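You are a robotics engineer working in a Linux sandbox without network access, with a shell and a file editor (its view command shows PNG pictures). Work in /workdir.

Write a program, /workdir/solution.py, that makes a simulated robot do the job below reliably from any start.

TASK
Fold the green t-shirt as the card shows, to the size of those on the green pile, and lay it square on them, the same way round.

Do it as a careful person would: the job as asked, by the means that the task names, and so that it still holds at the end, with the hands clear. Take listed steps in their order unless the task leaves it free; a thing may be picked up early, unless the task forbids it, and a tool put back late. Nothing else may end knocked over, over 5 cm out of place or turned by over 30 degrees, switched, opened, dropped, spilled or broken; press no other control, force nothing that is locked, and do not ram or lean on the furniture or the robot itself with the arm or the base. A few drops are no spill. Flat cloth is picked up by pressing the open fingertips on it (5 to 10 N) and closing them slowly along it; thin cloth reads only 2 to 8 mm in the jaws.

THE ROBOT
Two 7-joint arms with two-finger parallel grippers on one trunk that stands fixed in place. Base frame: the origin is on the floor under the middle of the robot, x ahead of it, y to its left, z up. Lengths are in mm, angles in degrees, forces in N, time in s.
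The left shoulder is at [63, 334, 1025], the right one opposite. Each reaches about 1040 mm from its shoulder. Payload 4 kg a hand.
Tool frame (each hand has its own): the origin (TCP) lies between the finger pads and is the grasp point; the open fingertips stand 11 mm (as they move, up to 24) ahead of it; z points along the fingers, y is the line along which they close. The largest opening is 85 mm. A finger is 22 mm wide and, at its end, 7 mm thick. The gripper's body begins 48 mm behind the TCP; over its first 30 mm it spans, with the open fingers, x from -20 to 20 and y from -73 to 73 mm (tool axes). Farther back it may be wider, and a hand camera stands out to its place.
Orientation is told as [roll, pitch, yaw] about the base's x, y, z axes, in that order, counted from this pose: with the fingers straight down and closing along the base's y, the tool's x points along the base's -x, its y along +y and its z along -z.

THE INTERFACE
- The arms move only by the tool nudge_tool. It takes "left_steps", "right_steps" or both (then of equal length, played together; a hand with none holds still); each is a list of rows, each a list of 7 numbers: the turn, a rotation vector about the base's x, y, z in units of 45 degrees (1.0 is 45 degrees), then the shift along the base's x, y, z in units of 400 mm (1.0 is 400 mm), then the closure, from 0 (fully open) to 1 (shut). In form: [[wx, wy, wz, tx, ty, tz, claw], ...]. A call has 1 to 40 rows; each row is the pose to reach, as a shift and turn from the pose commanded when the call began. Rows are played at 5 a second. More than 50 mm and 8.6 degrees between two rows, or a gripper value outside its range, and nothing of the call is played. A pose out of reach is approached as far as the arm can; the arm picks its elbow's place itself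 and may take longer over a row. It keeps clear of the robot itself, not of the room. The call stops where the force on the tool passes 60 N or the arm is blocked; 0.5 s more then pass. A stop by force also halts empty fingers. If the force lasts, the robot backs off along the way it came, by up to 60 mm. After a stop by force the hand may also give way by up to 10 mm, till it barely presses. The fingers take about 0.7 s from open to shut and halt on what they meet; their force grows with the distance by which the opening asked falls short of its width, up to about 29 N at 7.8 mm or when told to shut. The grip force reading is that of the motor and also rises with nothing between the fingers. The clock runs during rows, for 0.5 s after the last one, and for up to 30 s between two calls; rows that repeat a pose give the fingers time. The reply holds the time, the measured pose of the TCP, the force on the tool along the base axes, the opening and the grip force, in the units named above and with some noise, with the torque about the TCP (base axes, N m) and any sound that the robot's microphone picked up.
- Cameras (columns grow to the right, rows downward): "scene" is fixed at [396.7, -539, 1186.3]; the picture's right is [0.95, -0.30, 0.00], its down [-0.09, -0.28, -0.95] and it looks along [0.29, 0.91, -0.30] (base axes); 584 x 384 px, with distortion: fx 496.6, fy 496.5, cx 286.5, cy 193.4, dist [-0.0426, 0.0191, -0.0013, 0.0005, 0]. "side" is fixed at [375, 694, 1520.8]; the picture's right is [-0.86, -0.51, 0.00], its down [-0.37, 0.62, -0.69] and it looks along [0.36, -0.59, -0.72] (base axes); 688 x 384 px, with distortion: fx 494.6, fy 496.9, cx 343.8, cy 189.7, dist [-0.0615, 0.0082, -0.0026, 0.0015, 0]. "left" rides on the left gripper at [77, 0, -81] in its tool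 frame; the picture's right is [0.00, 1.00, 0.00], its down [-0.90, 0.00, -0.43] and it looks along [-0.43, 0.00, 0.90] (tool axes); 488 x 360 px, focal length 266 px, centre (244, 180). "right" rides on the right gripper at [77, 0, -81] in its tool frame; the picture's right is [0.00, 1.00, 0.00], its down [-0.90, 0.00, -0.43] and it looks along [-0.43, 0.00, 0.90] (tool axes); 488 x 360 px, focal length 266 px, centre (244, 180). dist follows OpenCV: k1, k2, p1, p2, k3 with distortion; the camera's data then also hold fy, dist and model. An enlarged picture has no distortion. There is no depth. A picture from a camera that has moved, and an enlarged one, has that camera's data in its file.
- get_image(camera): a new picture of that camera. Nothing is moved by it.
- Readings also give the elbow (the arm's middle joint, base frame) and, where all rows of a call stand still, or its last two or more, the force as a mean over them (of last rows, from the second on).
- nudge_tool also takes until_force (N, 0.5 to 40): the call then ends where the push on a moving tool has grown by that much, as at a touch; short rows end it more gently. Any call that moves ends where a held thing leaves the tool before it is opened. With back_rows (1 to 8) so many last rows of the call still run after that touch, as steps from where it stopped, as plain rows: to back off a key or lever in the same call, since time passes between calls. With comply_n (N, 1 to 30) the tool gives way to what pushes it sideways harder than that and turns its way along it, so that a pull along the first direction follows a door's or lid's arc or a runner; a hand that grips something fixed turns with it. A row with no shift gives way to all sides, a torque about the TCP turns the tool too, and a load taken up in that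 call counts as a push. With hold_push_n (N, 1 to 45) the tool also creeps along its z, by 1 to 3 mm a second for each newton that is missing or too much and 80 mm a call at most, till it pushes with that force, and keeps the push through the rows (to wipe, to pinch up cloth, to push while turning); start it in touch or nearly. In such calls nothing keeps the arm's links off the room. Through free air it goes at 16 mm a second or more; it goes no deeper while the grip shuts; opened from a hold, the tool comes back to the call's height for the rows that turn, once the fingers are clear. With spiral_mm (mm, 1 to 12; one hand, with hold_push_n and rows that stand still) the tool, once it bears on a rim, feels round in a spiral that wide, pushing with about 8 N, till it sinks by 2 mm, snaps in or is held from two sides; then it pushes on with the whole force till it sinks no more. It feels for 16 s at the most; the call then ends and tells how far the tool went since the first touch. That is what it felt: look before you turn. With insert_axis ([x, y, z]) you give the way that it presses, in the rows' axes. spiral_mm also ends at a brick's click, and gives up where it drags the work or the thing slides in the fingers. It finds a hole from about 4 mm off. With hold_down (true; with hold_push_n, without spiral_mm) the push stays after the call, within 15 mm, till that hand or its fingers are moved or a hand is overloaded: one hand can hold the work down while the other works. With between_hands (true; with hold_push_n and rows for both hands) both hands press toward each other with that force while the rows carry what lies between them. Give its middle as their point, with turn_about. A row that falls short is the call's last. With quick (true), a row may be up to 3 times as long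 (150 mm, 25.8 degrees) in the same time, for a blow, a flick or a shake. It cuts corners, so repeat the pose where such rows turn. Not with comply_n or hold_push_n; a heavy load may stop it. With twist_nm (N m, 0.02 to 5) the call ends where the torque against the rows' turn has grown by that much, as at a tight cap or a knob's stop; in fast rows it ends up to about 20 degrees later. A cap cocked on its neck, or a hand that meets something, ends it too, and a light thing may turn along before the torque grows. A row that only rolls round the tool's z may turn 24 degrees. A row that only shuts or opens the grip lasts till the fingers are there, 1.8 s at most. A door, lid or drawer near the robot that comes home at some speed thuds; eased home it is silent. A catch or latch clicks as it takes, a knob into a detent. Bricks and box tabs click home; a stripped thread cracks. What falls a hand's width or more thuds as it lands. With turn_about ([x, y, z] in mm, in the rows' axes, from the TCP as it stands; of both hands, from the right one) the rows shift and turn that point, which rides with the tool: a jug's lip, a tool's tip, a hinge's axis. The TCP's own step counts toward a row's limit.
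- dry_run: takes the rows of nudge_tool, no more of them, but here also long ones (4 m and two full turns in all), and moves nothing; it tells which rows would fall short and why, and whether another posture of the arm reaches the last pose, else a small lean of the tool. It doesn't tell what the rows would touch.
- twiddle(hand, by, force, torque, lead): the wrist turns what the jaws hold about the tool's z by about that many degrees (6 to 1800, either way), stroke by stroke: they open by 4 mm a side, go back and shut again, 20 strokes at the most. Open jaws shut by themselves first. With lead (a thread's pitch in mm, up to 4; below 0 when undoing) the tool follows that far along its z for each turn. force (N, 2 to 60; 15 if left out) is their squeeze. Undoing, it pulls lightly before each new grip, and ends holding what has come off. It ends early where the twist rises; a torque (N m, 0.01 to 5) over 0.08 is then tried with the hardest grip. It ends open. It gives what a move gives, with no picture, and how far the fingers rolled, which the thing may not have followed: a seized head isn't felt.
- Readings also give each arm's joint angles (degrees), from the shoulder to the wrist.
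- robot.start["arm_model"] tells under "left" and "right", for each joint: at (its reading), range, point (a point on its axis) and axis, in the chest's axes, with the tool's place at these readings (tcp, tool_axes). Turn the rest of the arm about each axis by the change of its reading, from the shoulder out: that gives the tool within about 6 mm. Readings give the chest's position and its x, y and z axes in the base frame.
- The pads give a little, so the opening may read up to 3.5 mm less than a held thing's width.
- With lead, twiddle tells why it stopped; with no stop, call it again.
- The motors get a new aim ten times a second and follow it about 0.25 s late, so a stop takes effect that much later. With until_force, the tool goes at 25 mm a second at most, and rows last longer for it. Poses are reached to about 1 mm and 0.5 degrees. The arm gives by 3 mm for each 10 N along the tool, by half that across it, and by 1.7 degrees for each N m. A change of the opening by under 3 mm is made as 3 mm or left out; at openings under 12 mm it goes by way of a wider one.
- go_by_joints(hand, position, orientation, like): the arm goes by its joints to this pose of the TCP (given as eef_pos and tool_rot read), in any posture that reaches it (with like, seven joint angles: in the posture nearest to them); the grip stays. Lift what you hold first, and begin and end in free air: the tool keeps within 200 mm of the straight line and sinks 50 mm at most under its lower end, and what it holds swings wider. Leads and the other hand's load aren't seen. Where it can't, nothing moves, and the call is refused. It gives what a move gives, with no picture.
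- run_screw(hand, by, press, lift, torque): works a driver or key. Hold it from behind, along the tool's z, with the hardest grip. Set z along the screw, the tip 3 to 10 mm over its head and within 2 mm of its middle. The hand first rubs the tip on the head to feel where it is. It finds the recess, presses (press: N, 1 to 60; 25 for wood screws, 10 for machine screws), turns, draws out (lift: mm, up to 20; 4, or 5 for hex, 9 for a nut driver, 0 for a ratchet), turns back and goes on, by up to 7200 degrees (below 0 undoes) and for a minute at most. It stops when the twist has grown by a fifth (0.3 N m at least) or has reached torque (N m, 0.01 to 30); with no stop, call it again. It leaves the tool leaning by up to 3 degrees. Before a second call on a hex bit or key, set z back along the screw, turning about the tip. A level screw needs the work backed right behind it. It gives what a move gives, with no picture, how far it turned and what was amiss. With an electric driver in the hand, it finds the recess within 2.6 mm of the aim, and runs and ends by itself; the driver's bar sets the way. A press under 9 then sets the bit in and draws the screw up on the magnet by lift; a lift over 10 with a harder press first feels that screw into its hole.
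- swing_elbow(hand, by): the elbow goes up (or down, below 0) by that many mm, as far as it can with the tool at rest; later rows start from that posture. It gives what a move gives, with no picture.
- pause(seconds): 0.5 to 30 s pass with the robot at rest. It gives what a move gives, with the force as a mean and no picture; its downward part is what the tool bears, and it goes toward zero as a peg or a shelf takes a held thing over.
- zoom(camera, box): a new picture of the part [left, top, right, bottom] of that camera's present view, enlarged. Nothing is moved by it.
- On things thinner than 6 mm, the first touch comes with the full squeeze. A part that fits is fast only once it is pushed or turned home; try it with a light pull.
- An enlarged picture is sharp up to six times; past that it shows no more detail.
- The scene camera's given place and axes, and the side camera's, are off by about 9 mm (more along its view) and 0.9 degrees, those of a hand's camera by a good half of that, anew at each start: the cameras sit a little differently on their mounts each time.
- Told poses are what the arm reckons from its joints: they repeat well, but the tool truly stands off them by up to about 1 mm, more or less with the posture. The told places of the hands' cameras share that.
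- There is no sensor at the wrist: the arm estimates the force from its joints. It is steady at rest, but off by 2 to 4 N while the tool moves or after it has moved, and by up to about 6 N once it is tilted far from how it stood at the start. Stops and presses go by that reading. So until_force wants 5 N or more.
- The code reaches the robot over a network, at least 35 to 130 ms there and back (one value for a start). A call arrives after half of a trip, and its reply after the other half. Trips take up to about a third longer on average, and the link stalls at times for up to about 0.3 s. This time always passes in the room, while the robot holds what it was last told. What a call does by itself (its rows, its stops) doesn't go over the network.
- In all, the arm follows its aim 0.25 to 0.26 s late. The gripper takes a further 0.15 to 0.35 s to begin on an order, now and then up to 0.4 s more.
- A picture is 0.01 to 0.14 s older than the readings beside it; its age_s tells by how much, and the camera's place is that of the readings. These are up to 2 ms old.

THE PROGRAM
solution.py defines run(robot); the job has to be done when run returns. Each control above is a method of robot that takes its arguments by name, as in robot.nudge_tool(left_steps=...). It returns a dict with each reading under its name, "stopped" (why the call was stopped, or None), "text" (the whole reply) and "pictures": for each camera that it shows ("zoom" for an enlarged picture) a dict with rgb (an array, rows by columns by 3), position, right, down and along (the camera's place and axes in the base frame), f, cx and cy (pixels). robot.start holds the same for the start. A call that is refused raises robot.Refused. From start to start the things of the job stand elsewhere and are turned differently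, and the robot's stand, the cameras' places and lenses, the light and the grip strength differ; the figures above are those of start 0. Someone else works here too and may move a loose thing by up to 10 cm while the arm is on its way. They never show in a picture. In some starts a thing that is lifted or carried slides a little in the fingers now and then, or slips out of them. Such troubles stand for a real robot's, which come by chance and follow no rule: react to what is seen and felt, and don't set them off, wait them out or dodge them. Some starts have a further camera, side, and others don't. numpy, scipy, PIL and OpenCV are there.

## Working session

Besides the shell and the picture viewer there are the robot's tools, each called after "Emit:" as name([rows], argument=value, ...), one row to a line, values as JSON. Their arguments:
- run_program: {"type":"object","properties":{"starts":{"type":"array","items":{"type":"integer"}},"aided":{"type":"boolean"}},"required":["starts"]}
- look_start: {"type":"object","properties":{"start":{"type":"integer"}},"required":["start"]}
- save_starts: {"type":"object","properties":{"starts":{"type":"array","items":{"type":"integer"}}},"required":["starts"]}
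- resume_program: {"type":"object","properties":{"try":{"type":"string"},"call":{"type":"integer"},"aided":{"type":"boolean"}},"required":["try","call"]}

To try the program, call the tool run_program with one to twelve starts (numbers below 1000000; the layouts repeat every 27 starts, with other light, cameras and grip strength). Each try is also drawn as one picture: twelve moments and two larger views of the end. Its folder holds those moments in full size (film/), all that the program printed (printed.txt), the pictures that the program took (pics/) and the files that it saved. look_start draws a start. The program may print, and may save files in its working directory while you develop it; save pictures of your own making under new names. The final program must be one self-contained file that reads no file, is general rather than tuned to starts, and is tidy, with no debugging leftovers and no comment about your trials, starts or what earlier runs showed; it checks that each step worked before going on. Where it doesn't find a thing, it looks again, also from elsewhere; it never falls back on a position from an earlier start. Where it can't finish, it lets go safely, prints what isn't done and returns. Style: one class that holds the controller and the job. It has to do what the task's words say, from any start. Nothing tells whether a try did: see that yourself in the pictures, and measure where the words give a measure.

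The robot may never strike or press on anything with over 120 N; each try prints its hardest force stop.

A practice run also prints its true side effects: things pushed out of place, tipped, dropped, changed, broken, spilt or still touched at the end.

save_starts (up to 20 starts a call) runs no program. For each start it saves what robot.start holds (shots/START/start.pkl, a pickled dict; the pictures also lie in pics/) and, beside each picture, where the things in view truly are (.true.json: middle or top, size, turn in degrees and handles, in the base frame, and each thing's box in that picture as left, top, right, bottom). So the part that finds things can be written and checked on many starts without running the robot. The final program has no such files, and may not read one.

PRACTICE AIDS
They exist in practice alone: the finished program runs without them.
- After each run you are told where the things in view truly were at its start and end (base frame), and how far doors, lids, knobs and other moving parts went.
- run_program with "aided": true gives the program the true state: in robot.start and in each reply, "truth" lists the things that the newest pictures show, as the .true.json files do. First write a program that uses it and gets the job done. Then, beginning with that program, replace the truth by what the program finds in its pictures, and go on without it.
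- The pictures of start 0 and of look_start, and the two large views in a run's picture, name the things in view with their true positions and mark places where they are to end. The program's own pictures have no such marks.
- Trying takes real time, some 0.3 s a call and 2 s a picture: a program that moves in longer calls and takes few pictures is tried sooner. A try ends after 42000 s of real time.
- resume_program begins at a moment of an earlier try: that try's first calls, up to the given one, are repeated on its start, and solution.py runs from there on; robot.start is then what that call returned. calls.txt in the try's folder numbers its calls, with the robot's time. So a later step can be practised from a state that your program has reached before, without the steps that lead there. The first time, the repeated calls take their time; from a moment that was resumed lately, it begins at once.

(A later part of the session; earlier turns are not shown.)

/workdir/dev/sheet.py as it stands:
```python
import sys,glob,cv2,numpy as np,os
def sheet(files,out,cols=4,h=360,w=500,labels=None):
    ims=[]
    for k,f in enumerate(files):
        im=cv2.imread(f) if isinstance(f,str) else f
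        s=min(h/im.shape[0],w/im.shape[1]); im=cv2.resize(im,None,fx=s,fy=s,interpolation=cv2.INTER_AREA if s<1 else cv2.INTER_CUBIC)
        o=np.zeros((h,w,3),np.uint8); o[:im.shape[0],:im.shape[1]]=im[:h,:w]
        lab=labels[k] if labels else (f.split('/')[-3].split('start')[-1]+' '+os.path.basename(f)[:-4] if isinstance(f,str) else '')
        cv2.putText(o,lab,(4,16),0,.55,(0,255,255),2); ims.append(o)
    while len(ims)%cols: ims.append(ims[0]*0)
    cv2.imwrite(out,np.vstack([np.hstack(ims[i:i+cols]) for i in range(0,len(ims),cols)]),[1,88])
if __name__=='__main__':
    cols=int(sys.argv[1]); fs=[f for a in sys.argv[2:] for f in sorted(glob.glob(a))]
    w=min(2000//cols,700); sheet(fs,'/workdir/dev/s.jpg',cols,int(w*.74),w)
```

View /workdir/dev/s.jpg

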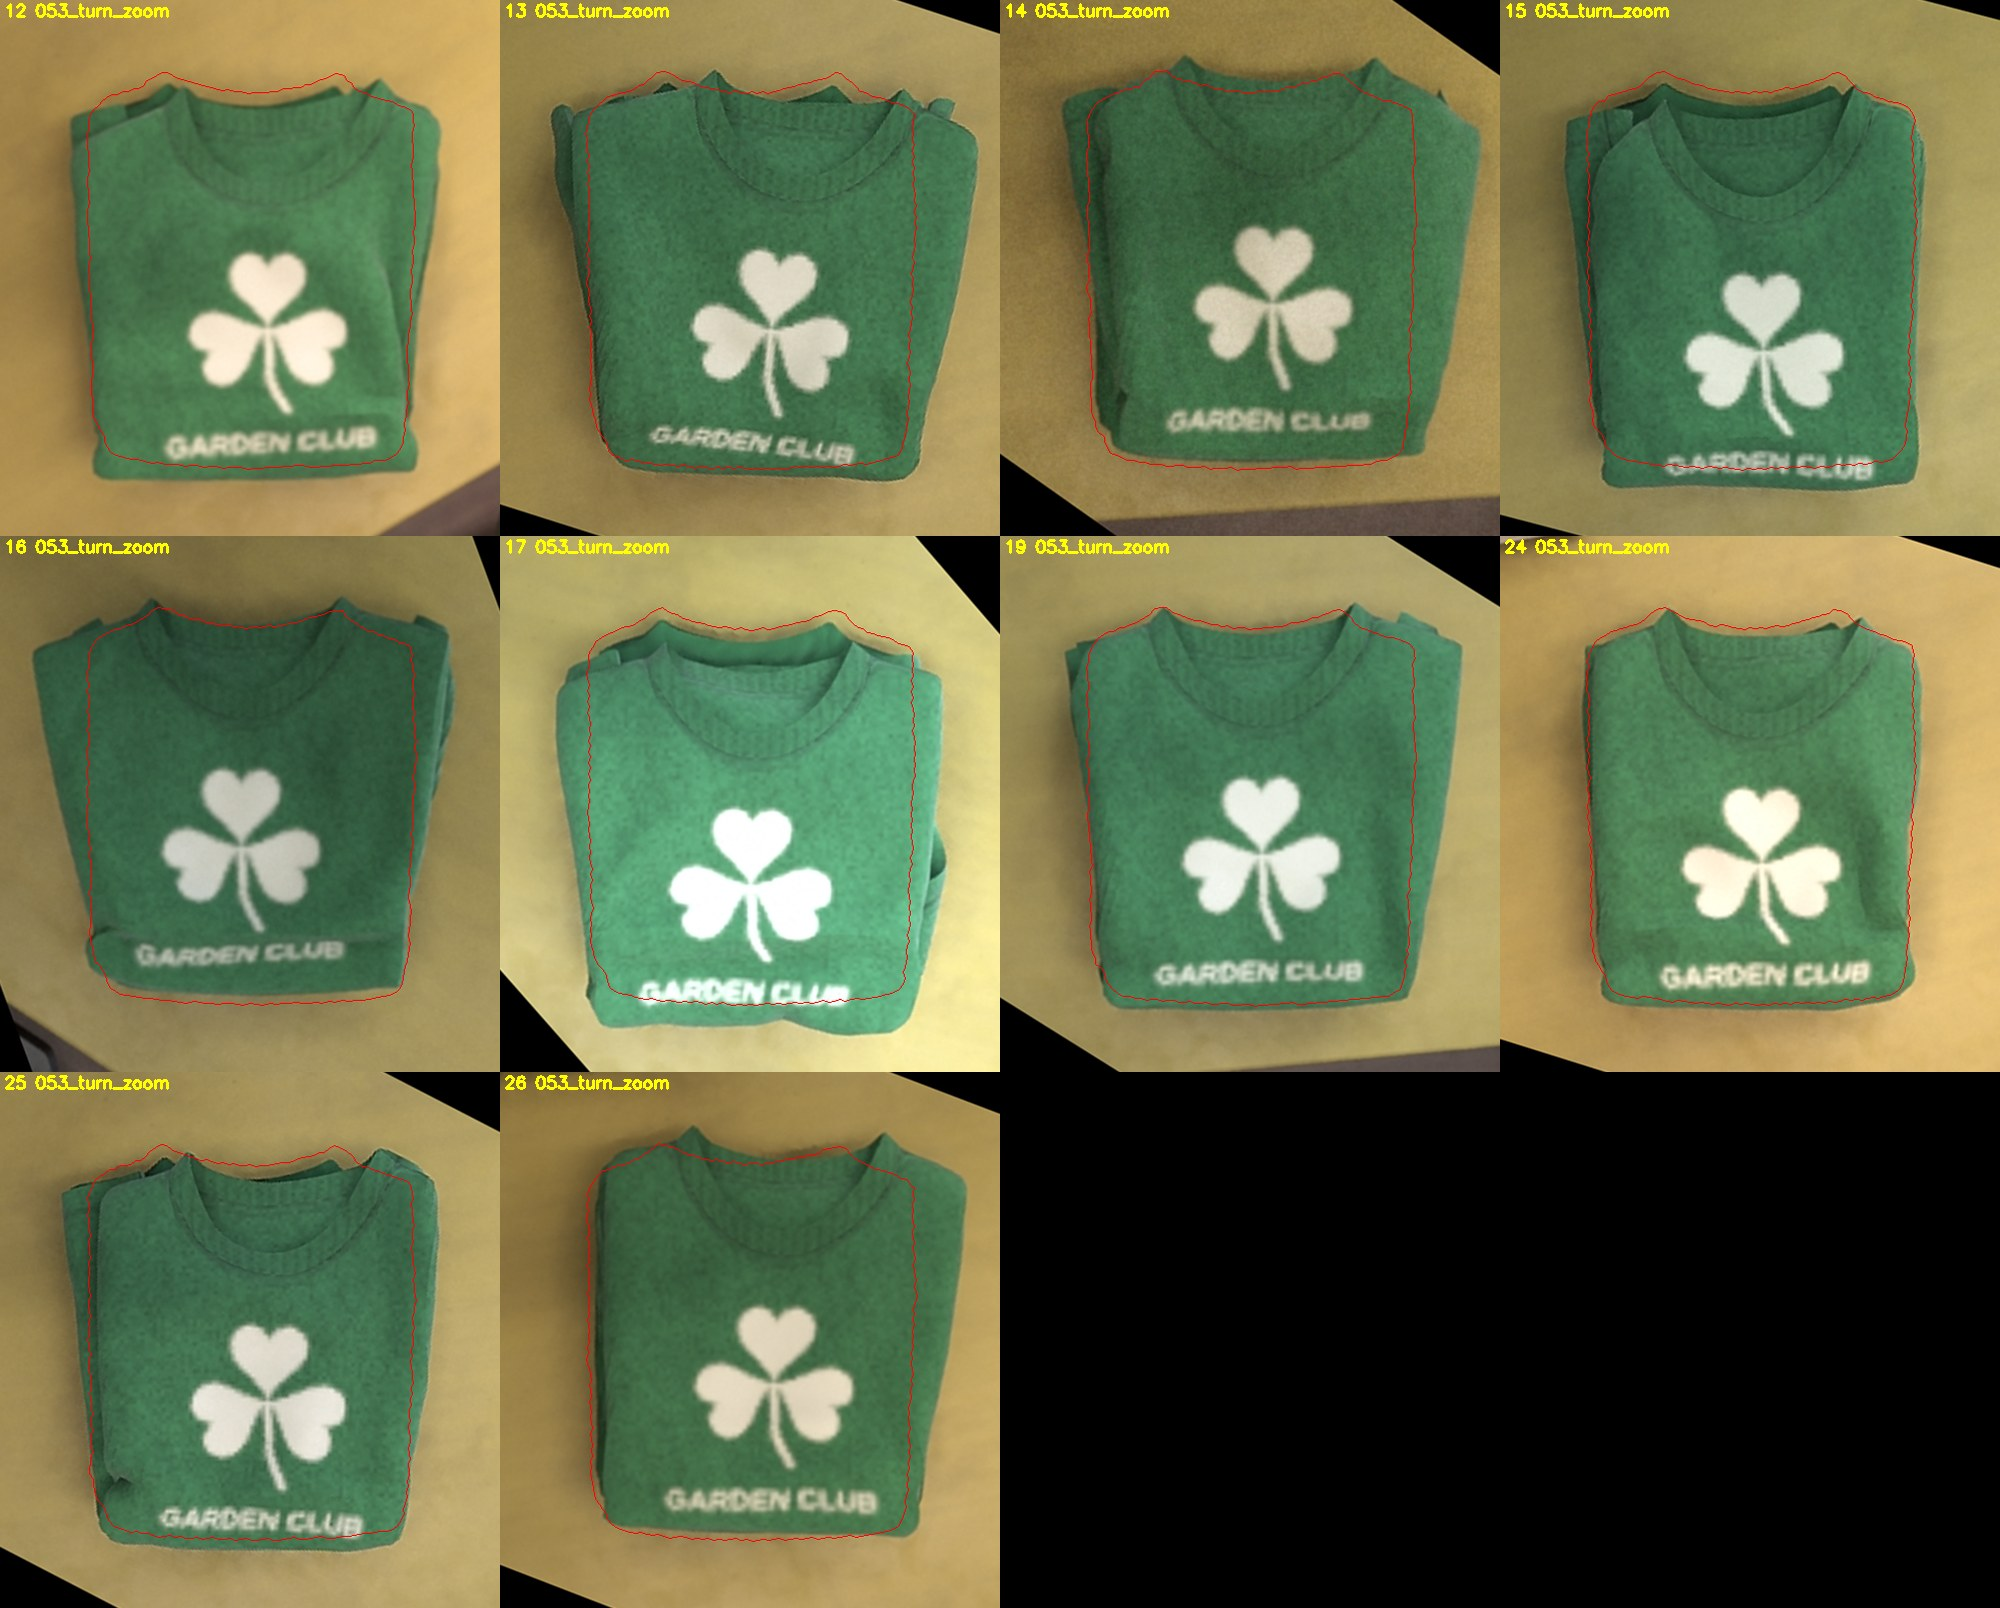

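```bash
cd /workdir; python3 dev/st.py 015 hem_zoom -1 4 530 830 110 420; cp dev/s.jpg dev/s1.jpg; python3 dev/st.py 015 side_zoom -1 3 570 920 220 780; cp dev/s.jpg dev/s2.jpg; for k in 12 13 14 15 16 17 19 22 24 25 26 7; do echo $k $(grep -E "^  box" runs/015_start$k/log.txt | awk '{ $1=""; print}' | grep -v "'width': 17[89].[0-9], 'length': 21[789]" | sed "s/'//g" | uniq | tail -4); done
```

```text
12 {middle: [682.1, -60.1], width: 211.2, length: 154.5, out: 39.5} 56.7 0.98 {middle: [694.3, 166.0], width: 59.0, length: 205.9, out: 102.3} -95.6 1.92 {middle: [745.3, 493.6], width: 168.8, length: 429.9, out: 6.9} 81.9 0.97 {middle: [704.5, 276.9], width: 170.9, length: 217.8, out: 5.0} 84.9 0.95
13 {middle: [748.8, 495.4], width: 170.6, length: 425.9, out: 9.6} 77.1 0.98 {middle: [741.8, -105.2], width: 180.6, length: 220.9, out: 2.2} -14.9 0.94 {middle: [701.2, 285.6], width: 171.3, length: 230.3, out: 2.0} 78.6 0.91 {middle: [741.8, -105.1], width: 180.3, length: 220.9, out: 2.2} -14.8 0.94
14 {middle: [750.6, 501.4], width: 165.6, length: 430.2, out: 5.0} 77.9 0.97 {middle: [645.9, -141.8], width: 180.5, length: 221.1, out: 2.3} -3.5 0.94 {middle: [708.6, 277.1], width: 169.6, length: 217.1, out: 2.5} 78.9 0.96 {middle: [645.9, -142.4], width: 180.8, length: 221.1, out: 2.2} -3.6 0.94
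15 {middle: [746.3, 500.2], width: 175.0, length: 428.5, out: 3.4} 79.9 0.96 {middle: [721.0, -67.4], width: 180.6, length: 221.3, out: 2.2} -16.6 0.94 {middle: [710.1, 284.0], width: 178.7, length: 225.1, out: 2.8} 82.6 0.93 {middle: [720.4, -67.8], width: 180.5, length: 220.9, out: 2.4} -16.7 0.94
16 {middle: [748.7, 500.7], width: 171.8, length: 428.3, out: 4.5} 78.0 0.96 {middle: [681.2, -117.3], width: 180.8, length: 221.2, out: 2.1} 33.7 0.94 {middle: [699.3, 277.3], width: 171.7, length: 210.7, out: 4.2} 77.5 0.96 {middle: [681.2, -117.7], width: 180.6, length: 220.7, out: 2.3} 33.7 0.94
17 {middle: [690.5, 167.2], width: 67.8, length: 206.7, out: 100.4} -99.8 1.67 {middle: [746.7, 505.6], width: 172.4, length: 423.2, out: 3.4} 79.8 0.96 {middle: [712.2, 289.9], width: 174.8, length: 234.0, out: 2.7} 81.2 0.88 {middle: [687.4, -92.8], width: 179.7, length: 220.0, out: 2.2} 14.4 0.94
19 {middle: [754.4, 492.4], width: 166.3, length: 432.8, out: 5.5} 79.5 0.96 {middle: [660.6, -123.8], width: 180.7, length: 221.6, out: 2.2} -5.5 0.94 {middle: [714.2, 272.6], width: 166.7, length: 224.5, out: 3.9} 82.2 0.94 {middle: [660.0, -123.8], width: 180.6, length: 220.6, out: 2.2} -5.4 0.94
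22 {middle: [751.4, 500.4], width: 169.1, length: 428.2, out: 4.5} 78.6 0.97 {middle: [640.7, -97.1], width: 180.5, length: 219.6, out: 2.1} 2.0 0.95 {middle: [693.8, 283.2], width: 173.0, length: 225.1, out: 2.6} 82.9 0.93 {middle: [640.3, -97.3], width: 180.7, length: 220.5, out: 1.9} 1.9 0.94
24 {middle: [750.9, 500.9], width: 170.2, length: 431.6, out: 5.9} 78.2 0.97 {middle: [719.5, -109.7], width: 180.4, length: 220.1, out: 2.1} -16.0 0.94 {middle: [703.2, 278.4], width: 173.4, length: 221.8, out: 4.0} 80.7 0.98 {middle: [719.5, -110.0], width: 180.3, length: 220.6, out: 2.2} -16.2 0.94
25 {middle: [686.5, 167.5], width: 25.5, length: 208.4, out: 120.4} -86.6 3.68 {middle: [747.3, 495.6], width: 167.3, length: 430.5, out: 6.8} 78.1 0.98 {middle: [702.9, 279.1], width: 169.8, length: 226.7, out: 2.5} 80.8 0.95 {middle: [690.1, -110.4], width: 180.0, length: 219.9, out: 2.2} -7.6 0.94
26 {middle: [749.4, 505.3], width: 170.1, length: 432.9, out: 3.6} 78.3 0.97 {middle: [707.4, -69.8], width: 179.9, length: 220.7, out: 2.5} -11.1 0.94 {middle: [712.2, 278.4], width: 177.2, length: 217.4, out: 3.4} 77.3 0.96 {middle: [707.2, -70.0], width: 180.1, length: 220.4, out: 2.6} -11.1 0.95
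7 {middle: [742.8, 496.4], width: 174.4, length: 427.5, out: 9.0} 79.9 0.98 {middle: [653.4, -140.9], width: 180.9, length: 220.9, out: 2.3} 4.9 0.94 {middle: [704.2, 282.3], width: 176.7, length: 229.2, out: 3.6} 81.8 0.93 {middle: [653.4, -140.8], width: 180.7, length: 221.0, out: 2.5} 4.9 0.94
```

View /workdir/dev/s1.jpg

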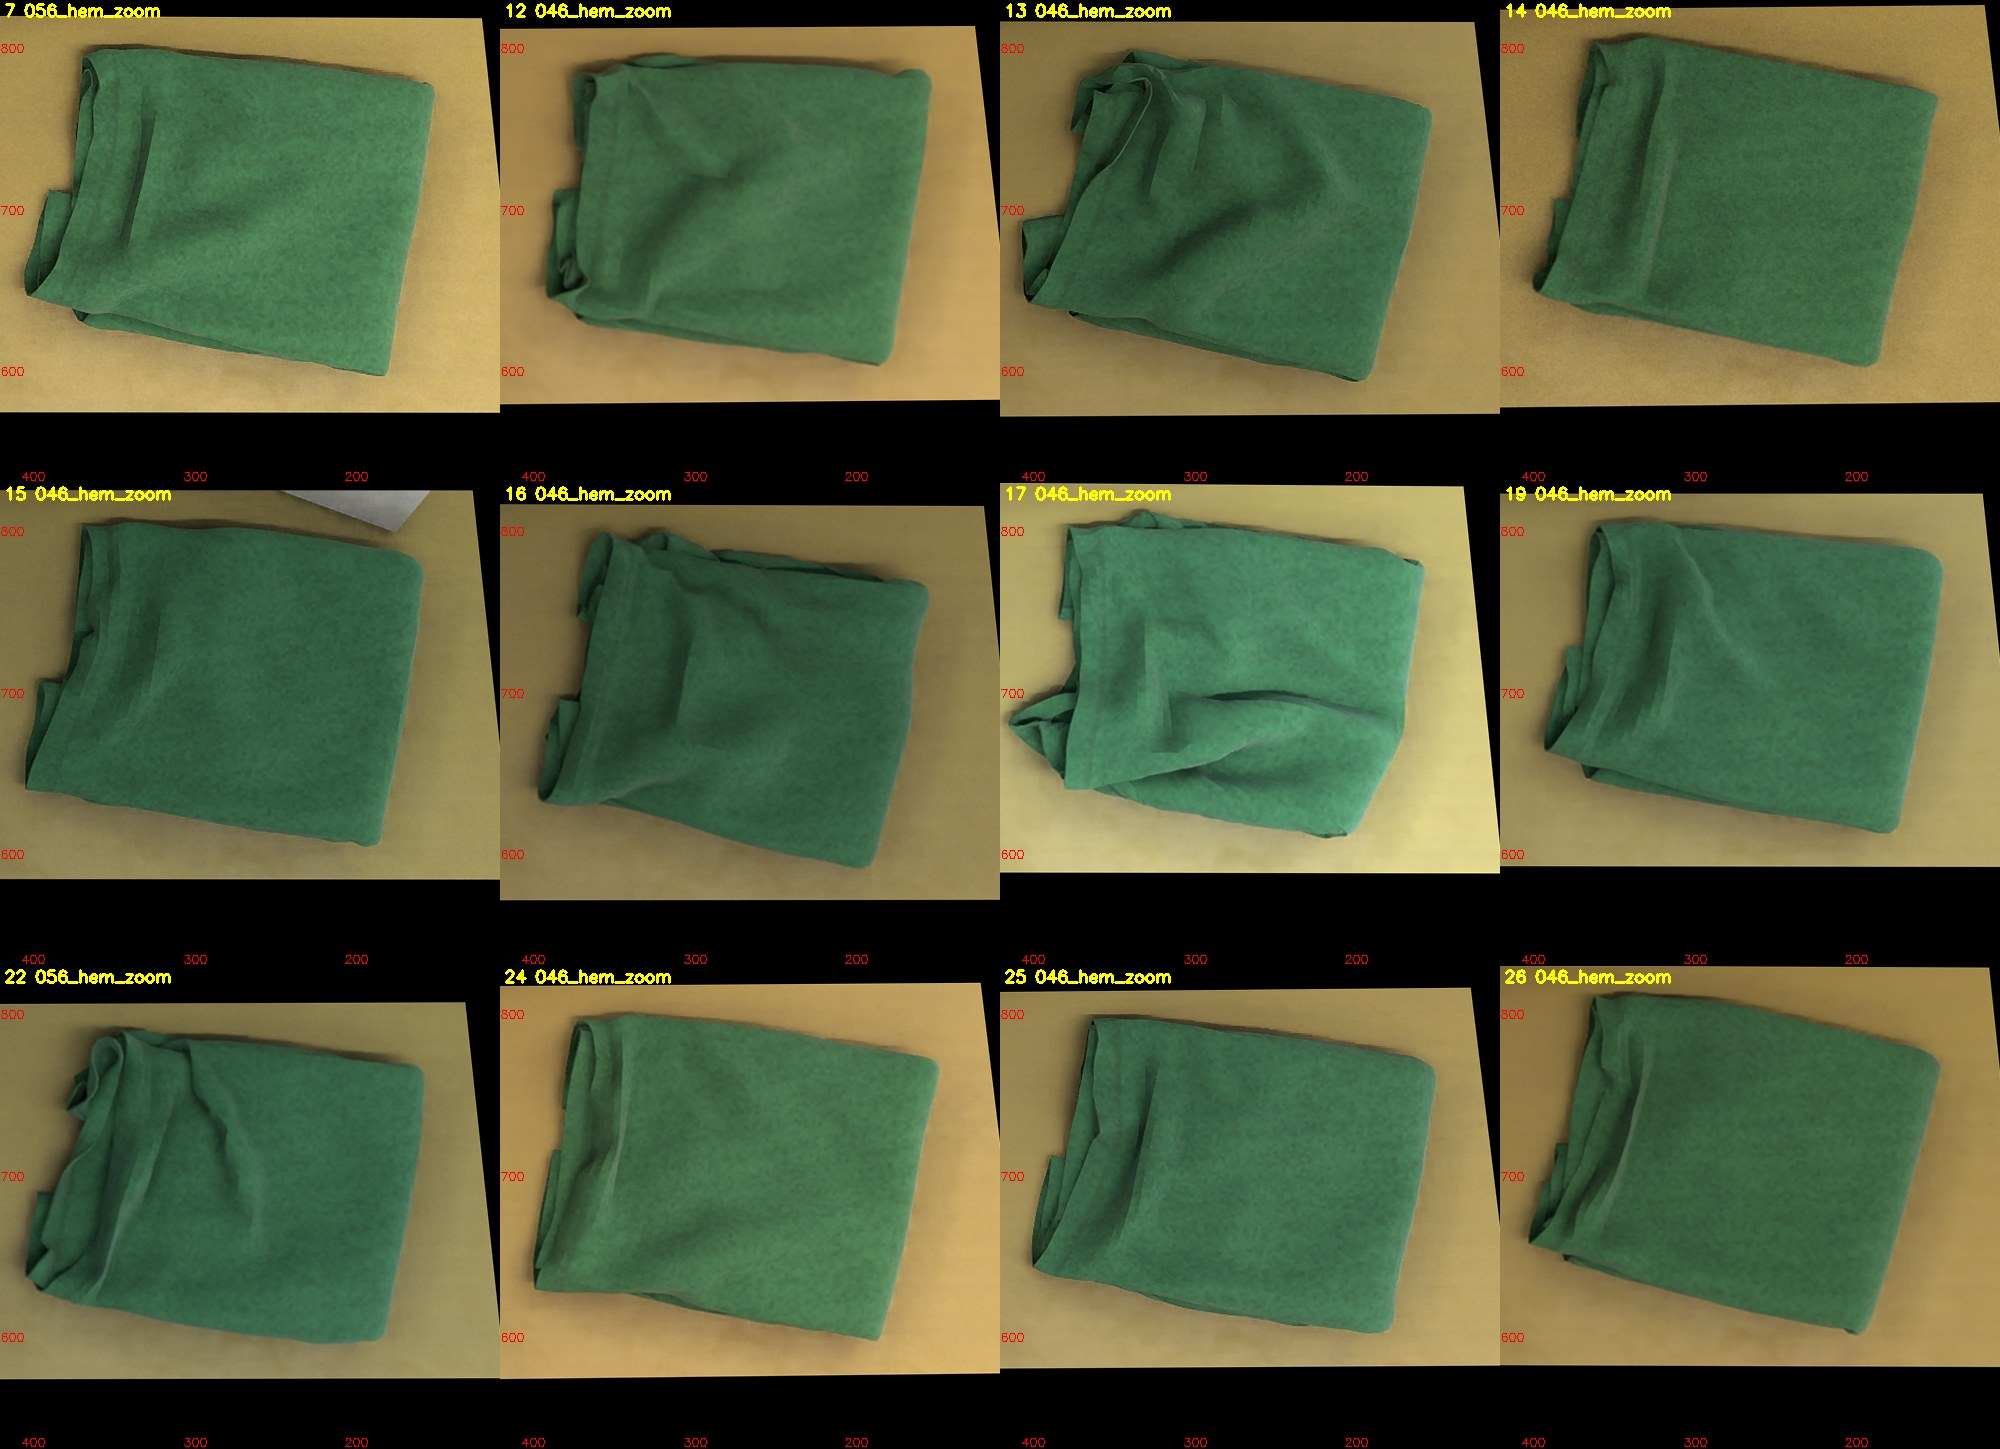

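View /workdir/dev/s2.jpg

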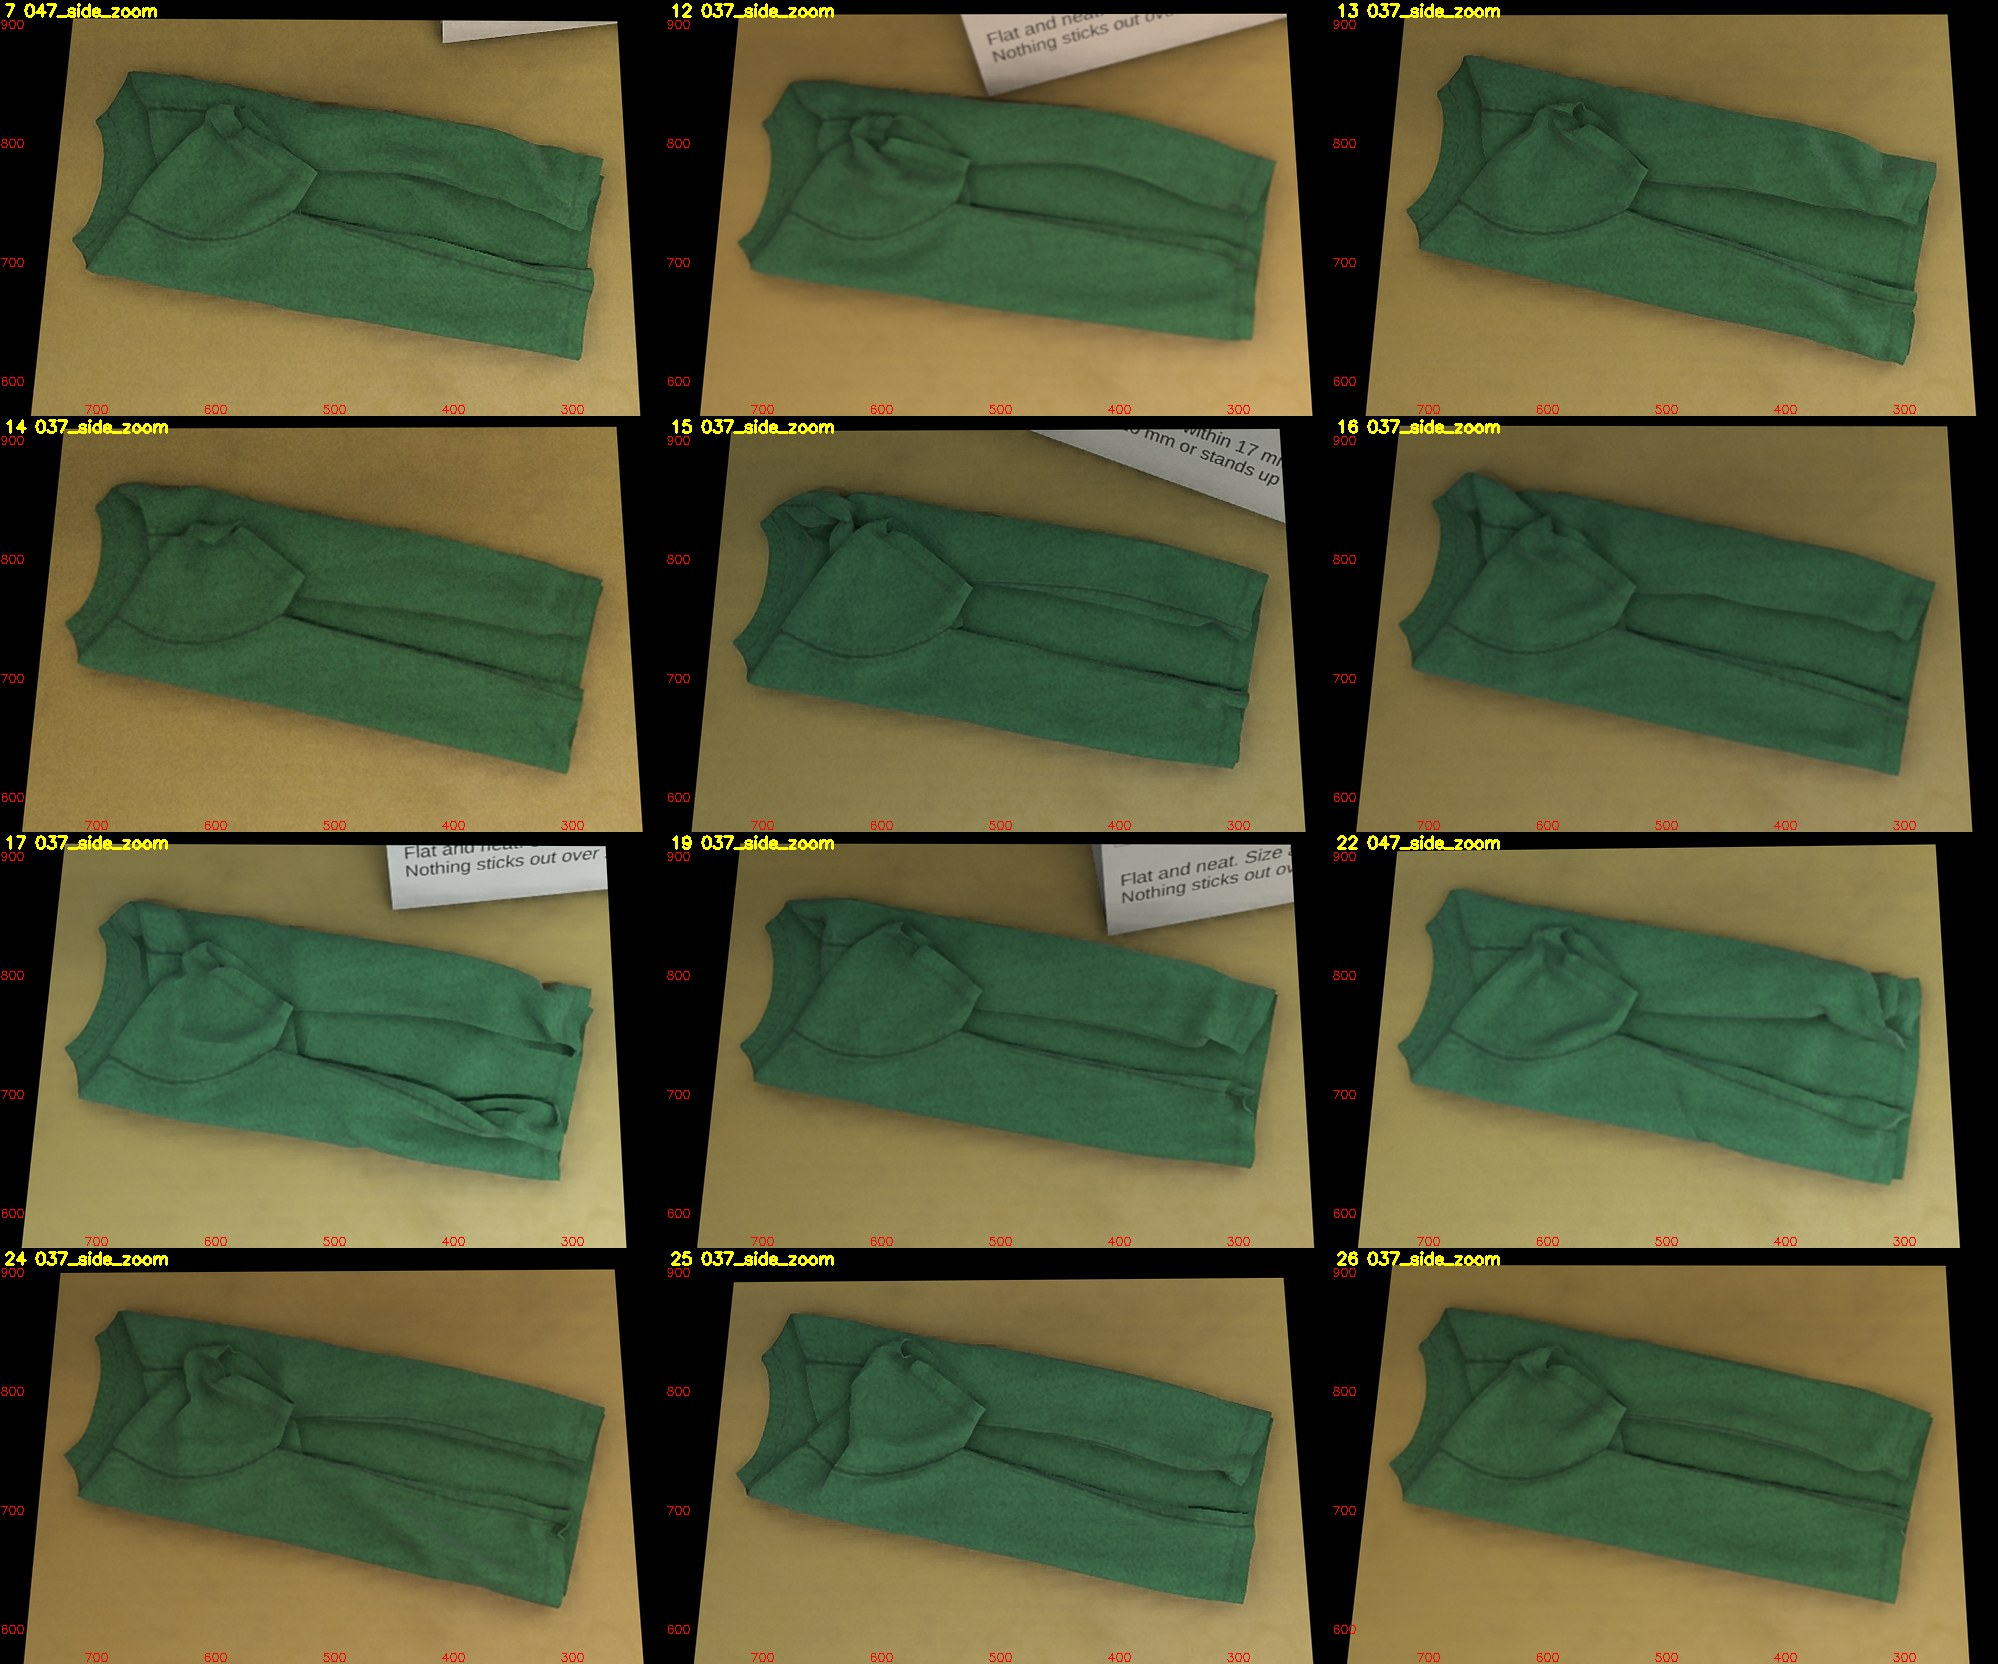

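```bash
cd /workdir; for k in 12 13 14 15 16 17 19 24 25 26; do echo "== $k $(grep VARIANT runs/015_start$k/log.txt)"; awk '/== turn_over/{f=1} f' runs/015_start$k/log.txt | grep -E "^  #" | sed -n '4,11p' | cut -c1-230 | sed -E 's/real=[0-9]+ //; s/j7=[-0-9.]+//g' | sed -n '2,3p;5,6p'; done; ls runs/015_start14/film runs/015_start14; tail -22 runs/015_start14/calls.txt | cut -c1-150
```

```text
== 12 VARIANT (7, 16, 16, 44, 16, 44, 17, 6)
  #119 t=248.0 l:[765.9, 196.8, 15.3, -5.0, 3.9, -0.4] F[0.4, -0.8, -0.3] o7.6  r:[630.5, 217.8, 15.4, -5.2, 26.2, -1.4] F[1.8, -0.4, 0.0] o8.0  
  #122 t=252.9 l:[834.9, -97.7, 260.8, 63.2, 37.4, -16.9] F[0.5, -1.9, -1.4] o7.2  r:[767.1, -216.0, 261.2, 63.0, 32.3, 11.1] F[1.2, 0.6, -1.1] o7.2  
  #126 t=258.4 l:[637.1, 21.2, 56.5, 63.8, 23.4, -9.1] F[0.7, -1.0, -2.0] o44.0  r:[566.8, -96.7, 55.8, 63.5, 32.5, 11.0] F[1.5, -0.5, -0.3] o44.4  
  #127 t=259.8 l:[620.3, 31.1, 116.8, 63.9, 23.4, -9.0] F[0.5, -0.1, 0.3] o44.0  r:[549.8, -87.5, 116.4, 63.6, 32.5, 11.0] F[-0.2, -1.4, 0.1] o44.4  
== 13 VARIANT (7, 28, 0, 24, 28, 34, 17, 6)
  #119 t=245.6 l:[752.0, 185.6, 16.5, -11.3, 1.8, -0.7] F[-0.1, -0.3, -1.3] o2.7  r:[617.3, 219.0, 16.2, -11.5, 26.7, -3.8] F[1.0, 0.4, -1.2] o7.1  
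  #122 t=251.2 l:[904.4, -77.5, 278.9, 77.5, 49.5, -16.8] F[-1.7, 1.2, -1.0] o2.4  r:[869.3, -209.8, 278.5, 77.7, 28.8, 20.5] F[0.3, 1.2, -1.7] o6.1  
  #126 t=257.3 l:[665.4, -11.8, 55.2, 78.0, 24.8, -4.4] F[-0.9, -1.3, -2.0] o23.5  r:[630.0, -148.6, 54.8, 77.7, 28.7, 20.1] F[1.0, 1.1, -1.4] o24.1  
  #127 t=258.7 l:[632.4, -2.6, 115.4, 78.0, 24.8, -4.4] F[-1.1, 1.0, -2.0] o23.5  r:[597.2, -140.5, 115.2, 77.7, 28.6, 20.2] F[-0.6, 1.6, -0.2] o24.1  
== 14 VARIANT (14, 0, 28, 44, 0, 34, 17, 3)
  #119 t=243.0 l:[759.8, 184.4, 17.6, -11.2, 2.8, -0.4] F[-1.2, 0.2, -0.5] o5.8  r:[627.0, 214.5, 18.4, -11.2, 27.9, -3.9] F[0.4, 0.7, -0.5] o5.8  
  #122 t=248.7 l:[794.3, -81.9, 266.8, 88.1, 36.7, -5.5] F[-0.5, 0.7, -0.5] o3.2  r:[785.2, -217.6, 264.9, 87.8, 24.2, 26.7] F[1.8, -0.7, 0.9] o2.9  
  #126 t=255.0 l:[558.4, -70.0, 53.6, 88.1, 25.1, 1.6] F[-0.5, 0.0, 0.8] o44.5  r:[550.8, -206.0, 55.7, 88.2, 24.7, 26.5] F[1.3, -0.6, -2.1] o44.5  
  #127 t=256.4 l:[558.0, -70.4, 114.9, 88.1, 25.1, 1.5] F[-0.2, 1.8, -0.5] o44.5  r:[550.3, -206.2, 116.4, 88.1, 24.7, 26.3] F[1.1, -0.8, -0.9] o44.5  
== 15 VARIANT (7, 16, 28, 24, 28, 44, 10, 3)
  #119 t=247.7 l:[773.2, 201.3, 17.6, -7.6, 4.8, -0.6] F[-1.2, -0.1, 0.2] o7.2  r:[629.5, 223.8, 15.3, -7.3, 27.3, -1.4] F[-0.7, -0.4, -0.9] o7.5  
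  #122 t=253.2 l:[881.9, -40.4, 267.2, 74.7, 44.2, -11.0] F[-0.6, -0.1, 0.8] o6.7  r:[840.7, -178.6, 267.5, 74.7, 29.1, 20.1] F[0.2, 0.7, -1.0] o6.7  
  #126 t=259.2 l:[655.0, 26.5, 47.4, 74.6, 25.1, -2.5] F[-1.3, -0.2, -1.2] o24.1  r:[612.4, -112.4, 46.2, 75.0, 29.0, 19.5] F[0.6, 0.9, 0.8] o24.1  
  #127 t=260.6 l:[622.1, 36.8, 107.5, 74.6, 25.0, -2.5] F[-1.1, 0.0, -0.1] o24.1  r:[580.3, -103.4, 106.9, 74.9, 29.0, 19.4] F[0.6, 0.3, -0.2] o24.1  
== 16 VARIANT (14, 28, 16, 44, 16, 34, 10, 6)
  #119 t=255.1 l:[750.4, 190.0, 18.1, -12.5, 1.1, -0.1] F[-0.4, 1.4, 0.0] o3.4  r:[615.3, 216.3, 16.1, -12.4, 26.3, -3.9] F[1.5, -0.5, -1.3] o6.8  
  #122 t=261.8 l:[760.7, 17.6, 261.7, 115.4, 29.7, 10.6] F[1.8, -0.1, 1.3] o3.4  r:[835.0, -96.7, 260.4, 122.3, 18.5, 39.8] F[0.9, 0.6, -0.7] o3.4  
  #126 t=267.0 l:[569.1, -109.9, 50.0, 99.0, 20.0, 15.0] F[0.7, 0.3, -0.4] o43.7  r:[645.9, -224.6, 50.2, 122.1, 5.0, 35.2] F[-0.5, 0.0, -0.7] o43.7  
  #127 t=268.4 l:[553.1, -120.2, 109.7, 98.9, 19.9, 15.0] F[0.9, -0.8, 0.2] o43.7  r:[630.4, -235.4, 110.4, 122.0, 5.1, 35.2] F[0.5, -0.4, -0.6] o43.7  
== 17 VARIANT (7, 0, 0, 30, 20, 34, 22, 3)
  #119 t=260.6 l:[769.3, 190.7, 17.2, -8.7, 5.0, -1.0] F[1.1, -1.2, -0.1] o6.3  r:[632.1, 224.9, 13.7, -8.9, 29.9, -3.0] F[1.0, 0.7, -1.5] o6.9  
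  #122 t=267.4 l:[816.6, 14.4, 285.1, 109.4, 37.7, 4.2] F[1.1, -0.3, 0.2] o6.0  r:[851.6, -123.8, 285.3, 109.1, 23.5, 36.9] F[0.1, 0.8, -0.3] o6.3  
  #126 t=274.3 l:[572.7, -50.1, 62.6, 103.3, 22.9, 11.3] F[0.8, 1.3, -0.8] o30.0  r:[608.5, -185.7, 63.7, 109.8, 12.7, 34.1] F[0.1, 2.6, 0.0] o30.3  
  #127 t=275.8 l:[549.3, -55.8, 123.4, 103.2, 22.9, 11.3] F[0.6, 1.2, -2.3] o30.0  r:[585.7, -192.0, 123.6, 109.8, 12.8, 33.9] F[-0.9, 1.2, -1.0] o30.3  
== 19 VARIANT (7, 28, 28, 44, 16, 34, 17, 3)
  #119 t=247.3 l:[768.3, 180.4, 16.2, -7.9, 5.1, -0.4] F[-2.8, -0.2, -1.6] o5.2  r:[638.3, 203.4, 15.3, -7.7, 25.5, -2.4] F[1.5, -0.4, -0.1] o6.3  
  #122 t=253.0 l:[812.9, -72.2, 271.9, 86.4, 39.4, -5.0] F[-1.0, -1.1, 0.0] o4.8  r:[800.1, -201.8, 271.8, 87.1, 25.4, 23.2] F[0.2, 0.6, -1.0] o5.2  
  #126 t=260.1 l:[571.8, -48.5, 54.2, 86.9, 24.9, 2.7] F[-0.9, -0.5, -0.1] o43.7  r:[558.7, -181.7, 53.2, 87.0, 24.8, 23.3] F[0.1, -0.1, -0.8] o44.4  
  #127 t=261.5 l:[552.2, -46.8, 114.6, 87.0, 24.9, 2.6] F[-1.0, -0.3, -1.4] o43.7  r:[539.7, -180.7, 114.0, 86.9, 25.2, 23.1] F[1.0, 0.6, -0.5] o44.4  
== 24 VARIANT (7, 16, 16, 44, 16, 44, 17, 6)
  #119 t=246.7 l:[759.7, 192.4, 16.9, -9.5, 2.9, -0.4] F[0.5, 1.1, -0.5] o6.8  r:[623.9, 221.8, 16.0, -9.6, 26.2, -2.2] F[0.5, -0.5, 1.8] o7.2  
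  #122 t=251.5 l:[879.7, -84.3, 265.7, 76.7, 45.7, -14.9] F[-0.1, 1.4, 0.1] o6.5  r:[840.3, -217.7, 265.3, 76.5, 27.7, 19.3] F[-2.0, -1.4, 0.8] o6.8  
  #126 t=256.2 l:[653.3, -18.1, 54.4, 76.5, 24.3, -4.3] F[0.1, 3.0, -1.4] o44.3  r:[614.6, -151.4, 54.8, 76.5, 28.3, 19.0] F[-1.6, -0.7, -1.1] o43.9  
  #127 t=257.6 l:[634.7, -12.4, 115.0, 76.5, 24.3, -4.3] F[0.9, -0.2, 0.4] o44.3  r:[596.1, -146.4, 114.3, 76.6, 28.1, 18.9] F[-0.1, -1.7, -1.4] o43.6  
== 25 VARIANT (7, 28, 0, 24, 28, 34, 17, 6)
  #119 t=260.8 l:[755.8, 182.4, 17.3, -9.0, 3.0, -0.5] F[-0.2, -0.8, 0.0] o7.2  r:[623.2, 209.2, 15.2, -9.0, 25.0, -3.7] F[0.8, 1.5, -2.3] o7.5  
  #122 t=265.9 l:[846.7, -62.9, 275.8, 84.7, 41.9, -8.6] F[-1.1, -1.3, -2.0] o4.1  r:[827.3, -197.9, 274.2, 84.8, 26.5, 22.1] F[0.0, 2.5, -1.8] o6.4  
  #126 t=271.4 l:[603.8, -30.5, 54.9, 84.8, 25.1, -0.6] F[-0.9, -0.4, -1.0] o24.1  r:[586.0, -163.5, 56.4, 84.9, 26.9, 22.0] F[1.5, 2.1, -1.0] o24.4  
  #127 t=273.1 l:[570.1, -26.5, 115.8, 84.8, 25.2, -0.6] F[-0.7, -0.7, 0.0] o24.1  r:[553.1, -159.8, 116.9, 84.8, 27.0, 21.9] F[0.2, 0.9, -1.0] o24.4  
== 26 VARIANT (14, 0, 28, 44, 0, 34, 17, 3)
  #119 t=244.0 l:[764.3, 181.6, 16.1, -12.8, 4.1, -0.9] F[-0.8, -1.2, -1.7] o6.6  r:[626.1, 219.1, 14.9, -12.7, 30.0, -4.6] F[0.4, -1.1, -1.2] o6.6  
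  #122 t=249.6 l:[862.1, -27.0, 266.5, 81.0, 40.7, -8.0] F[1.1, -1.1, -0.2] o5.9  r:[833.6, -166.7, 265.9, 81.2, 27.0, 25.6] F[-0.7, -2.0, -3.1] o6.3  
  #126 t=254.6 l:[631.2, 17.1, 52.3, 81.5, 24.9, -0.3] F[-1.3, -1.2, 0.3] o44.1  r:[604.3, -122.9, 54.4, 81.7, 27.0, 25.5] F[0.1, -2.7, -2.7] o44.4  
  #127 t=255.9 l:[631.4, 17.4, 112.5, 81.5, 25.0, -0.4] F[-1.7, -1.1, -1.1] o44.1  r:[604.0, -123.6, 113.5, 81.7, 27.0, 25.5] F[-1.0, -3.1, -2.0] o44.4  
runs/015_start14:
calls.txt
film
film.png
log.txt
my
pics
printed.txt
solution.py

runs/015_start14/film:
00_0s.png
01_24s.png
02_36s.png
03_65s.png
04_84s.png
05_114s.png
06_134s.png
07_163s.png
08_195s.png
09_218s.png
10_249s.png
11_266s.png
111 228.9 s get_image
112 229.1 s zoom
113 232.6 s nudge_tool
114 232.7 s get_image
115 237.6 s nudge_tool
116 238.5 s nudge_tool
117 241.9 s nudge_tool
118 243.0 s nudge_tool
119 243.1 s get_image
120 243.2 s get_image
121 248.7 s nudge_tool
122 252.7 s nudge_tool
123 252.7 s get_image
124 252.8 s get_image
125 255.0 s nudge_tool
126 256.4 s nudge_tool
127 260.6 s nudge_tool
128 260.7 s get_image
129 261.0 s zoom
130 265.6 s nudge_tool
131 265.7 s get_image
132 265.8 s get_image
```

```bash
cd /workdir; python3 dev/st.py 015 turn_shut all 6 raw; cp dev/s.jpg dev/s1.jpg; python3 dev/st.py 015 turn_end all 6 raw; cp dev/s.jpg dev/s2.jpg
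```

```text
(no output)
```

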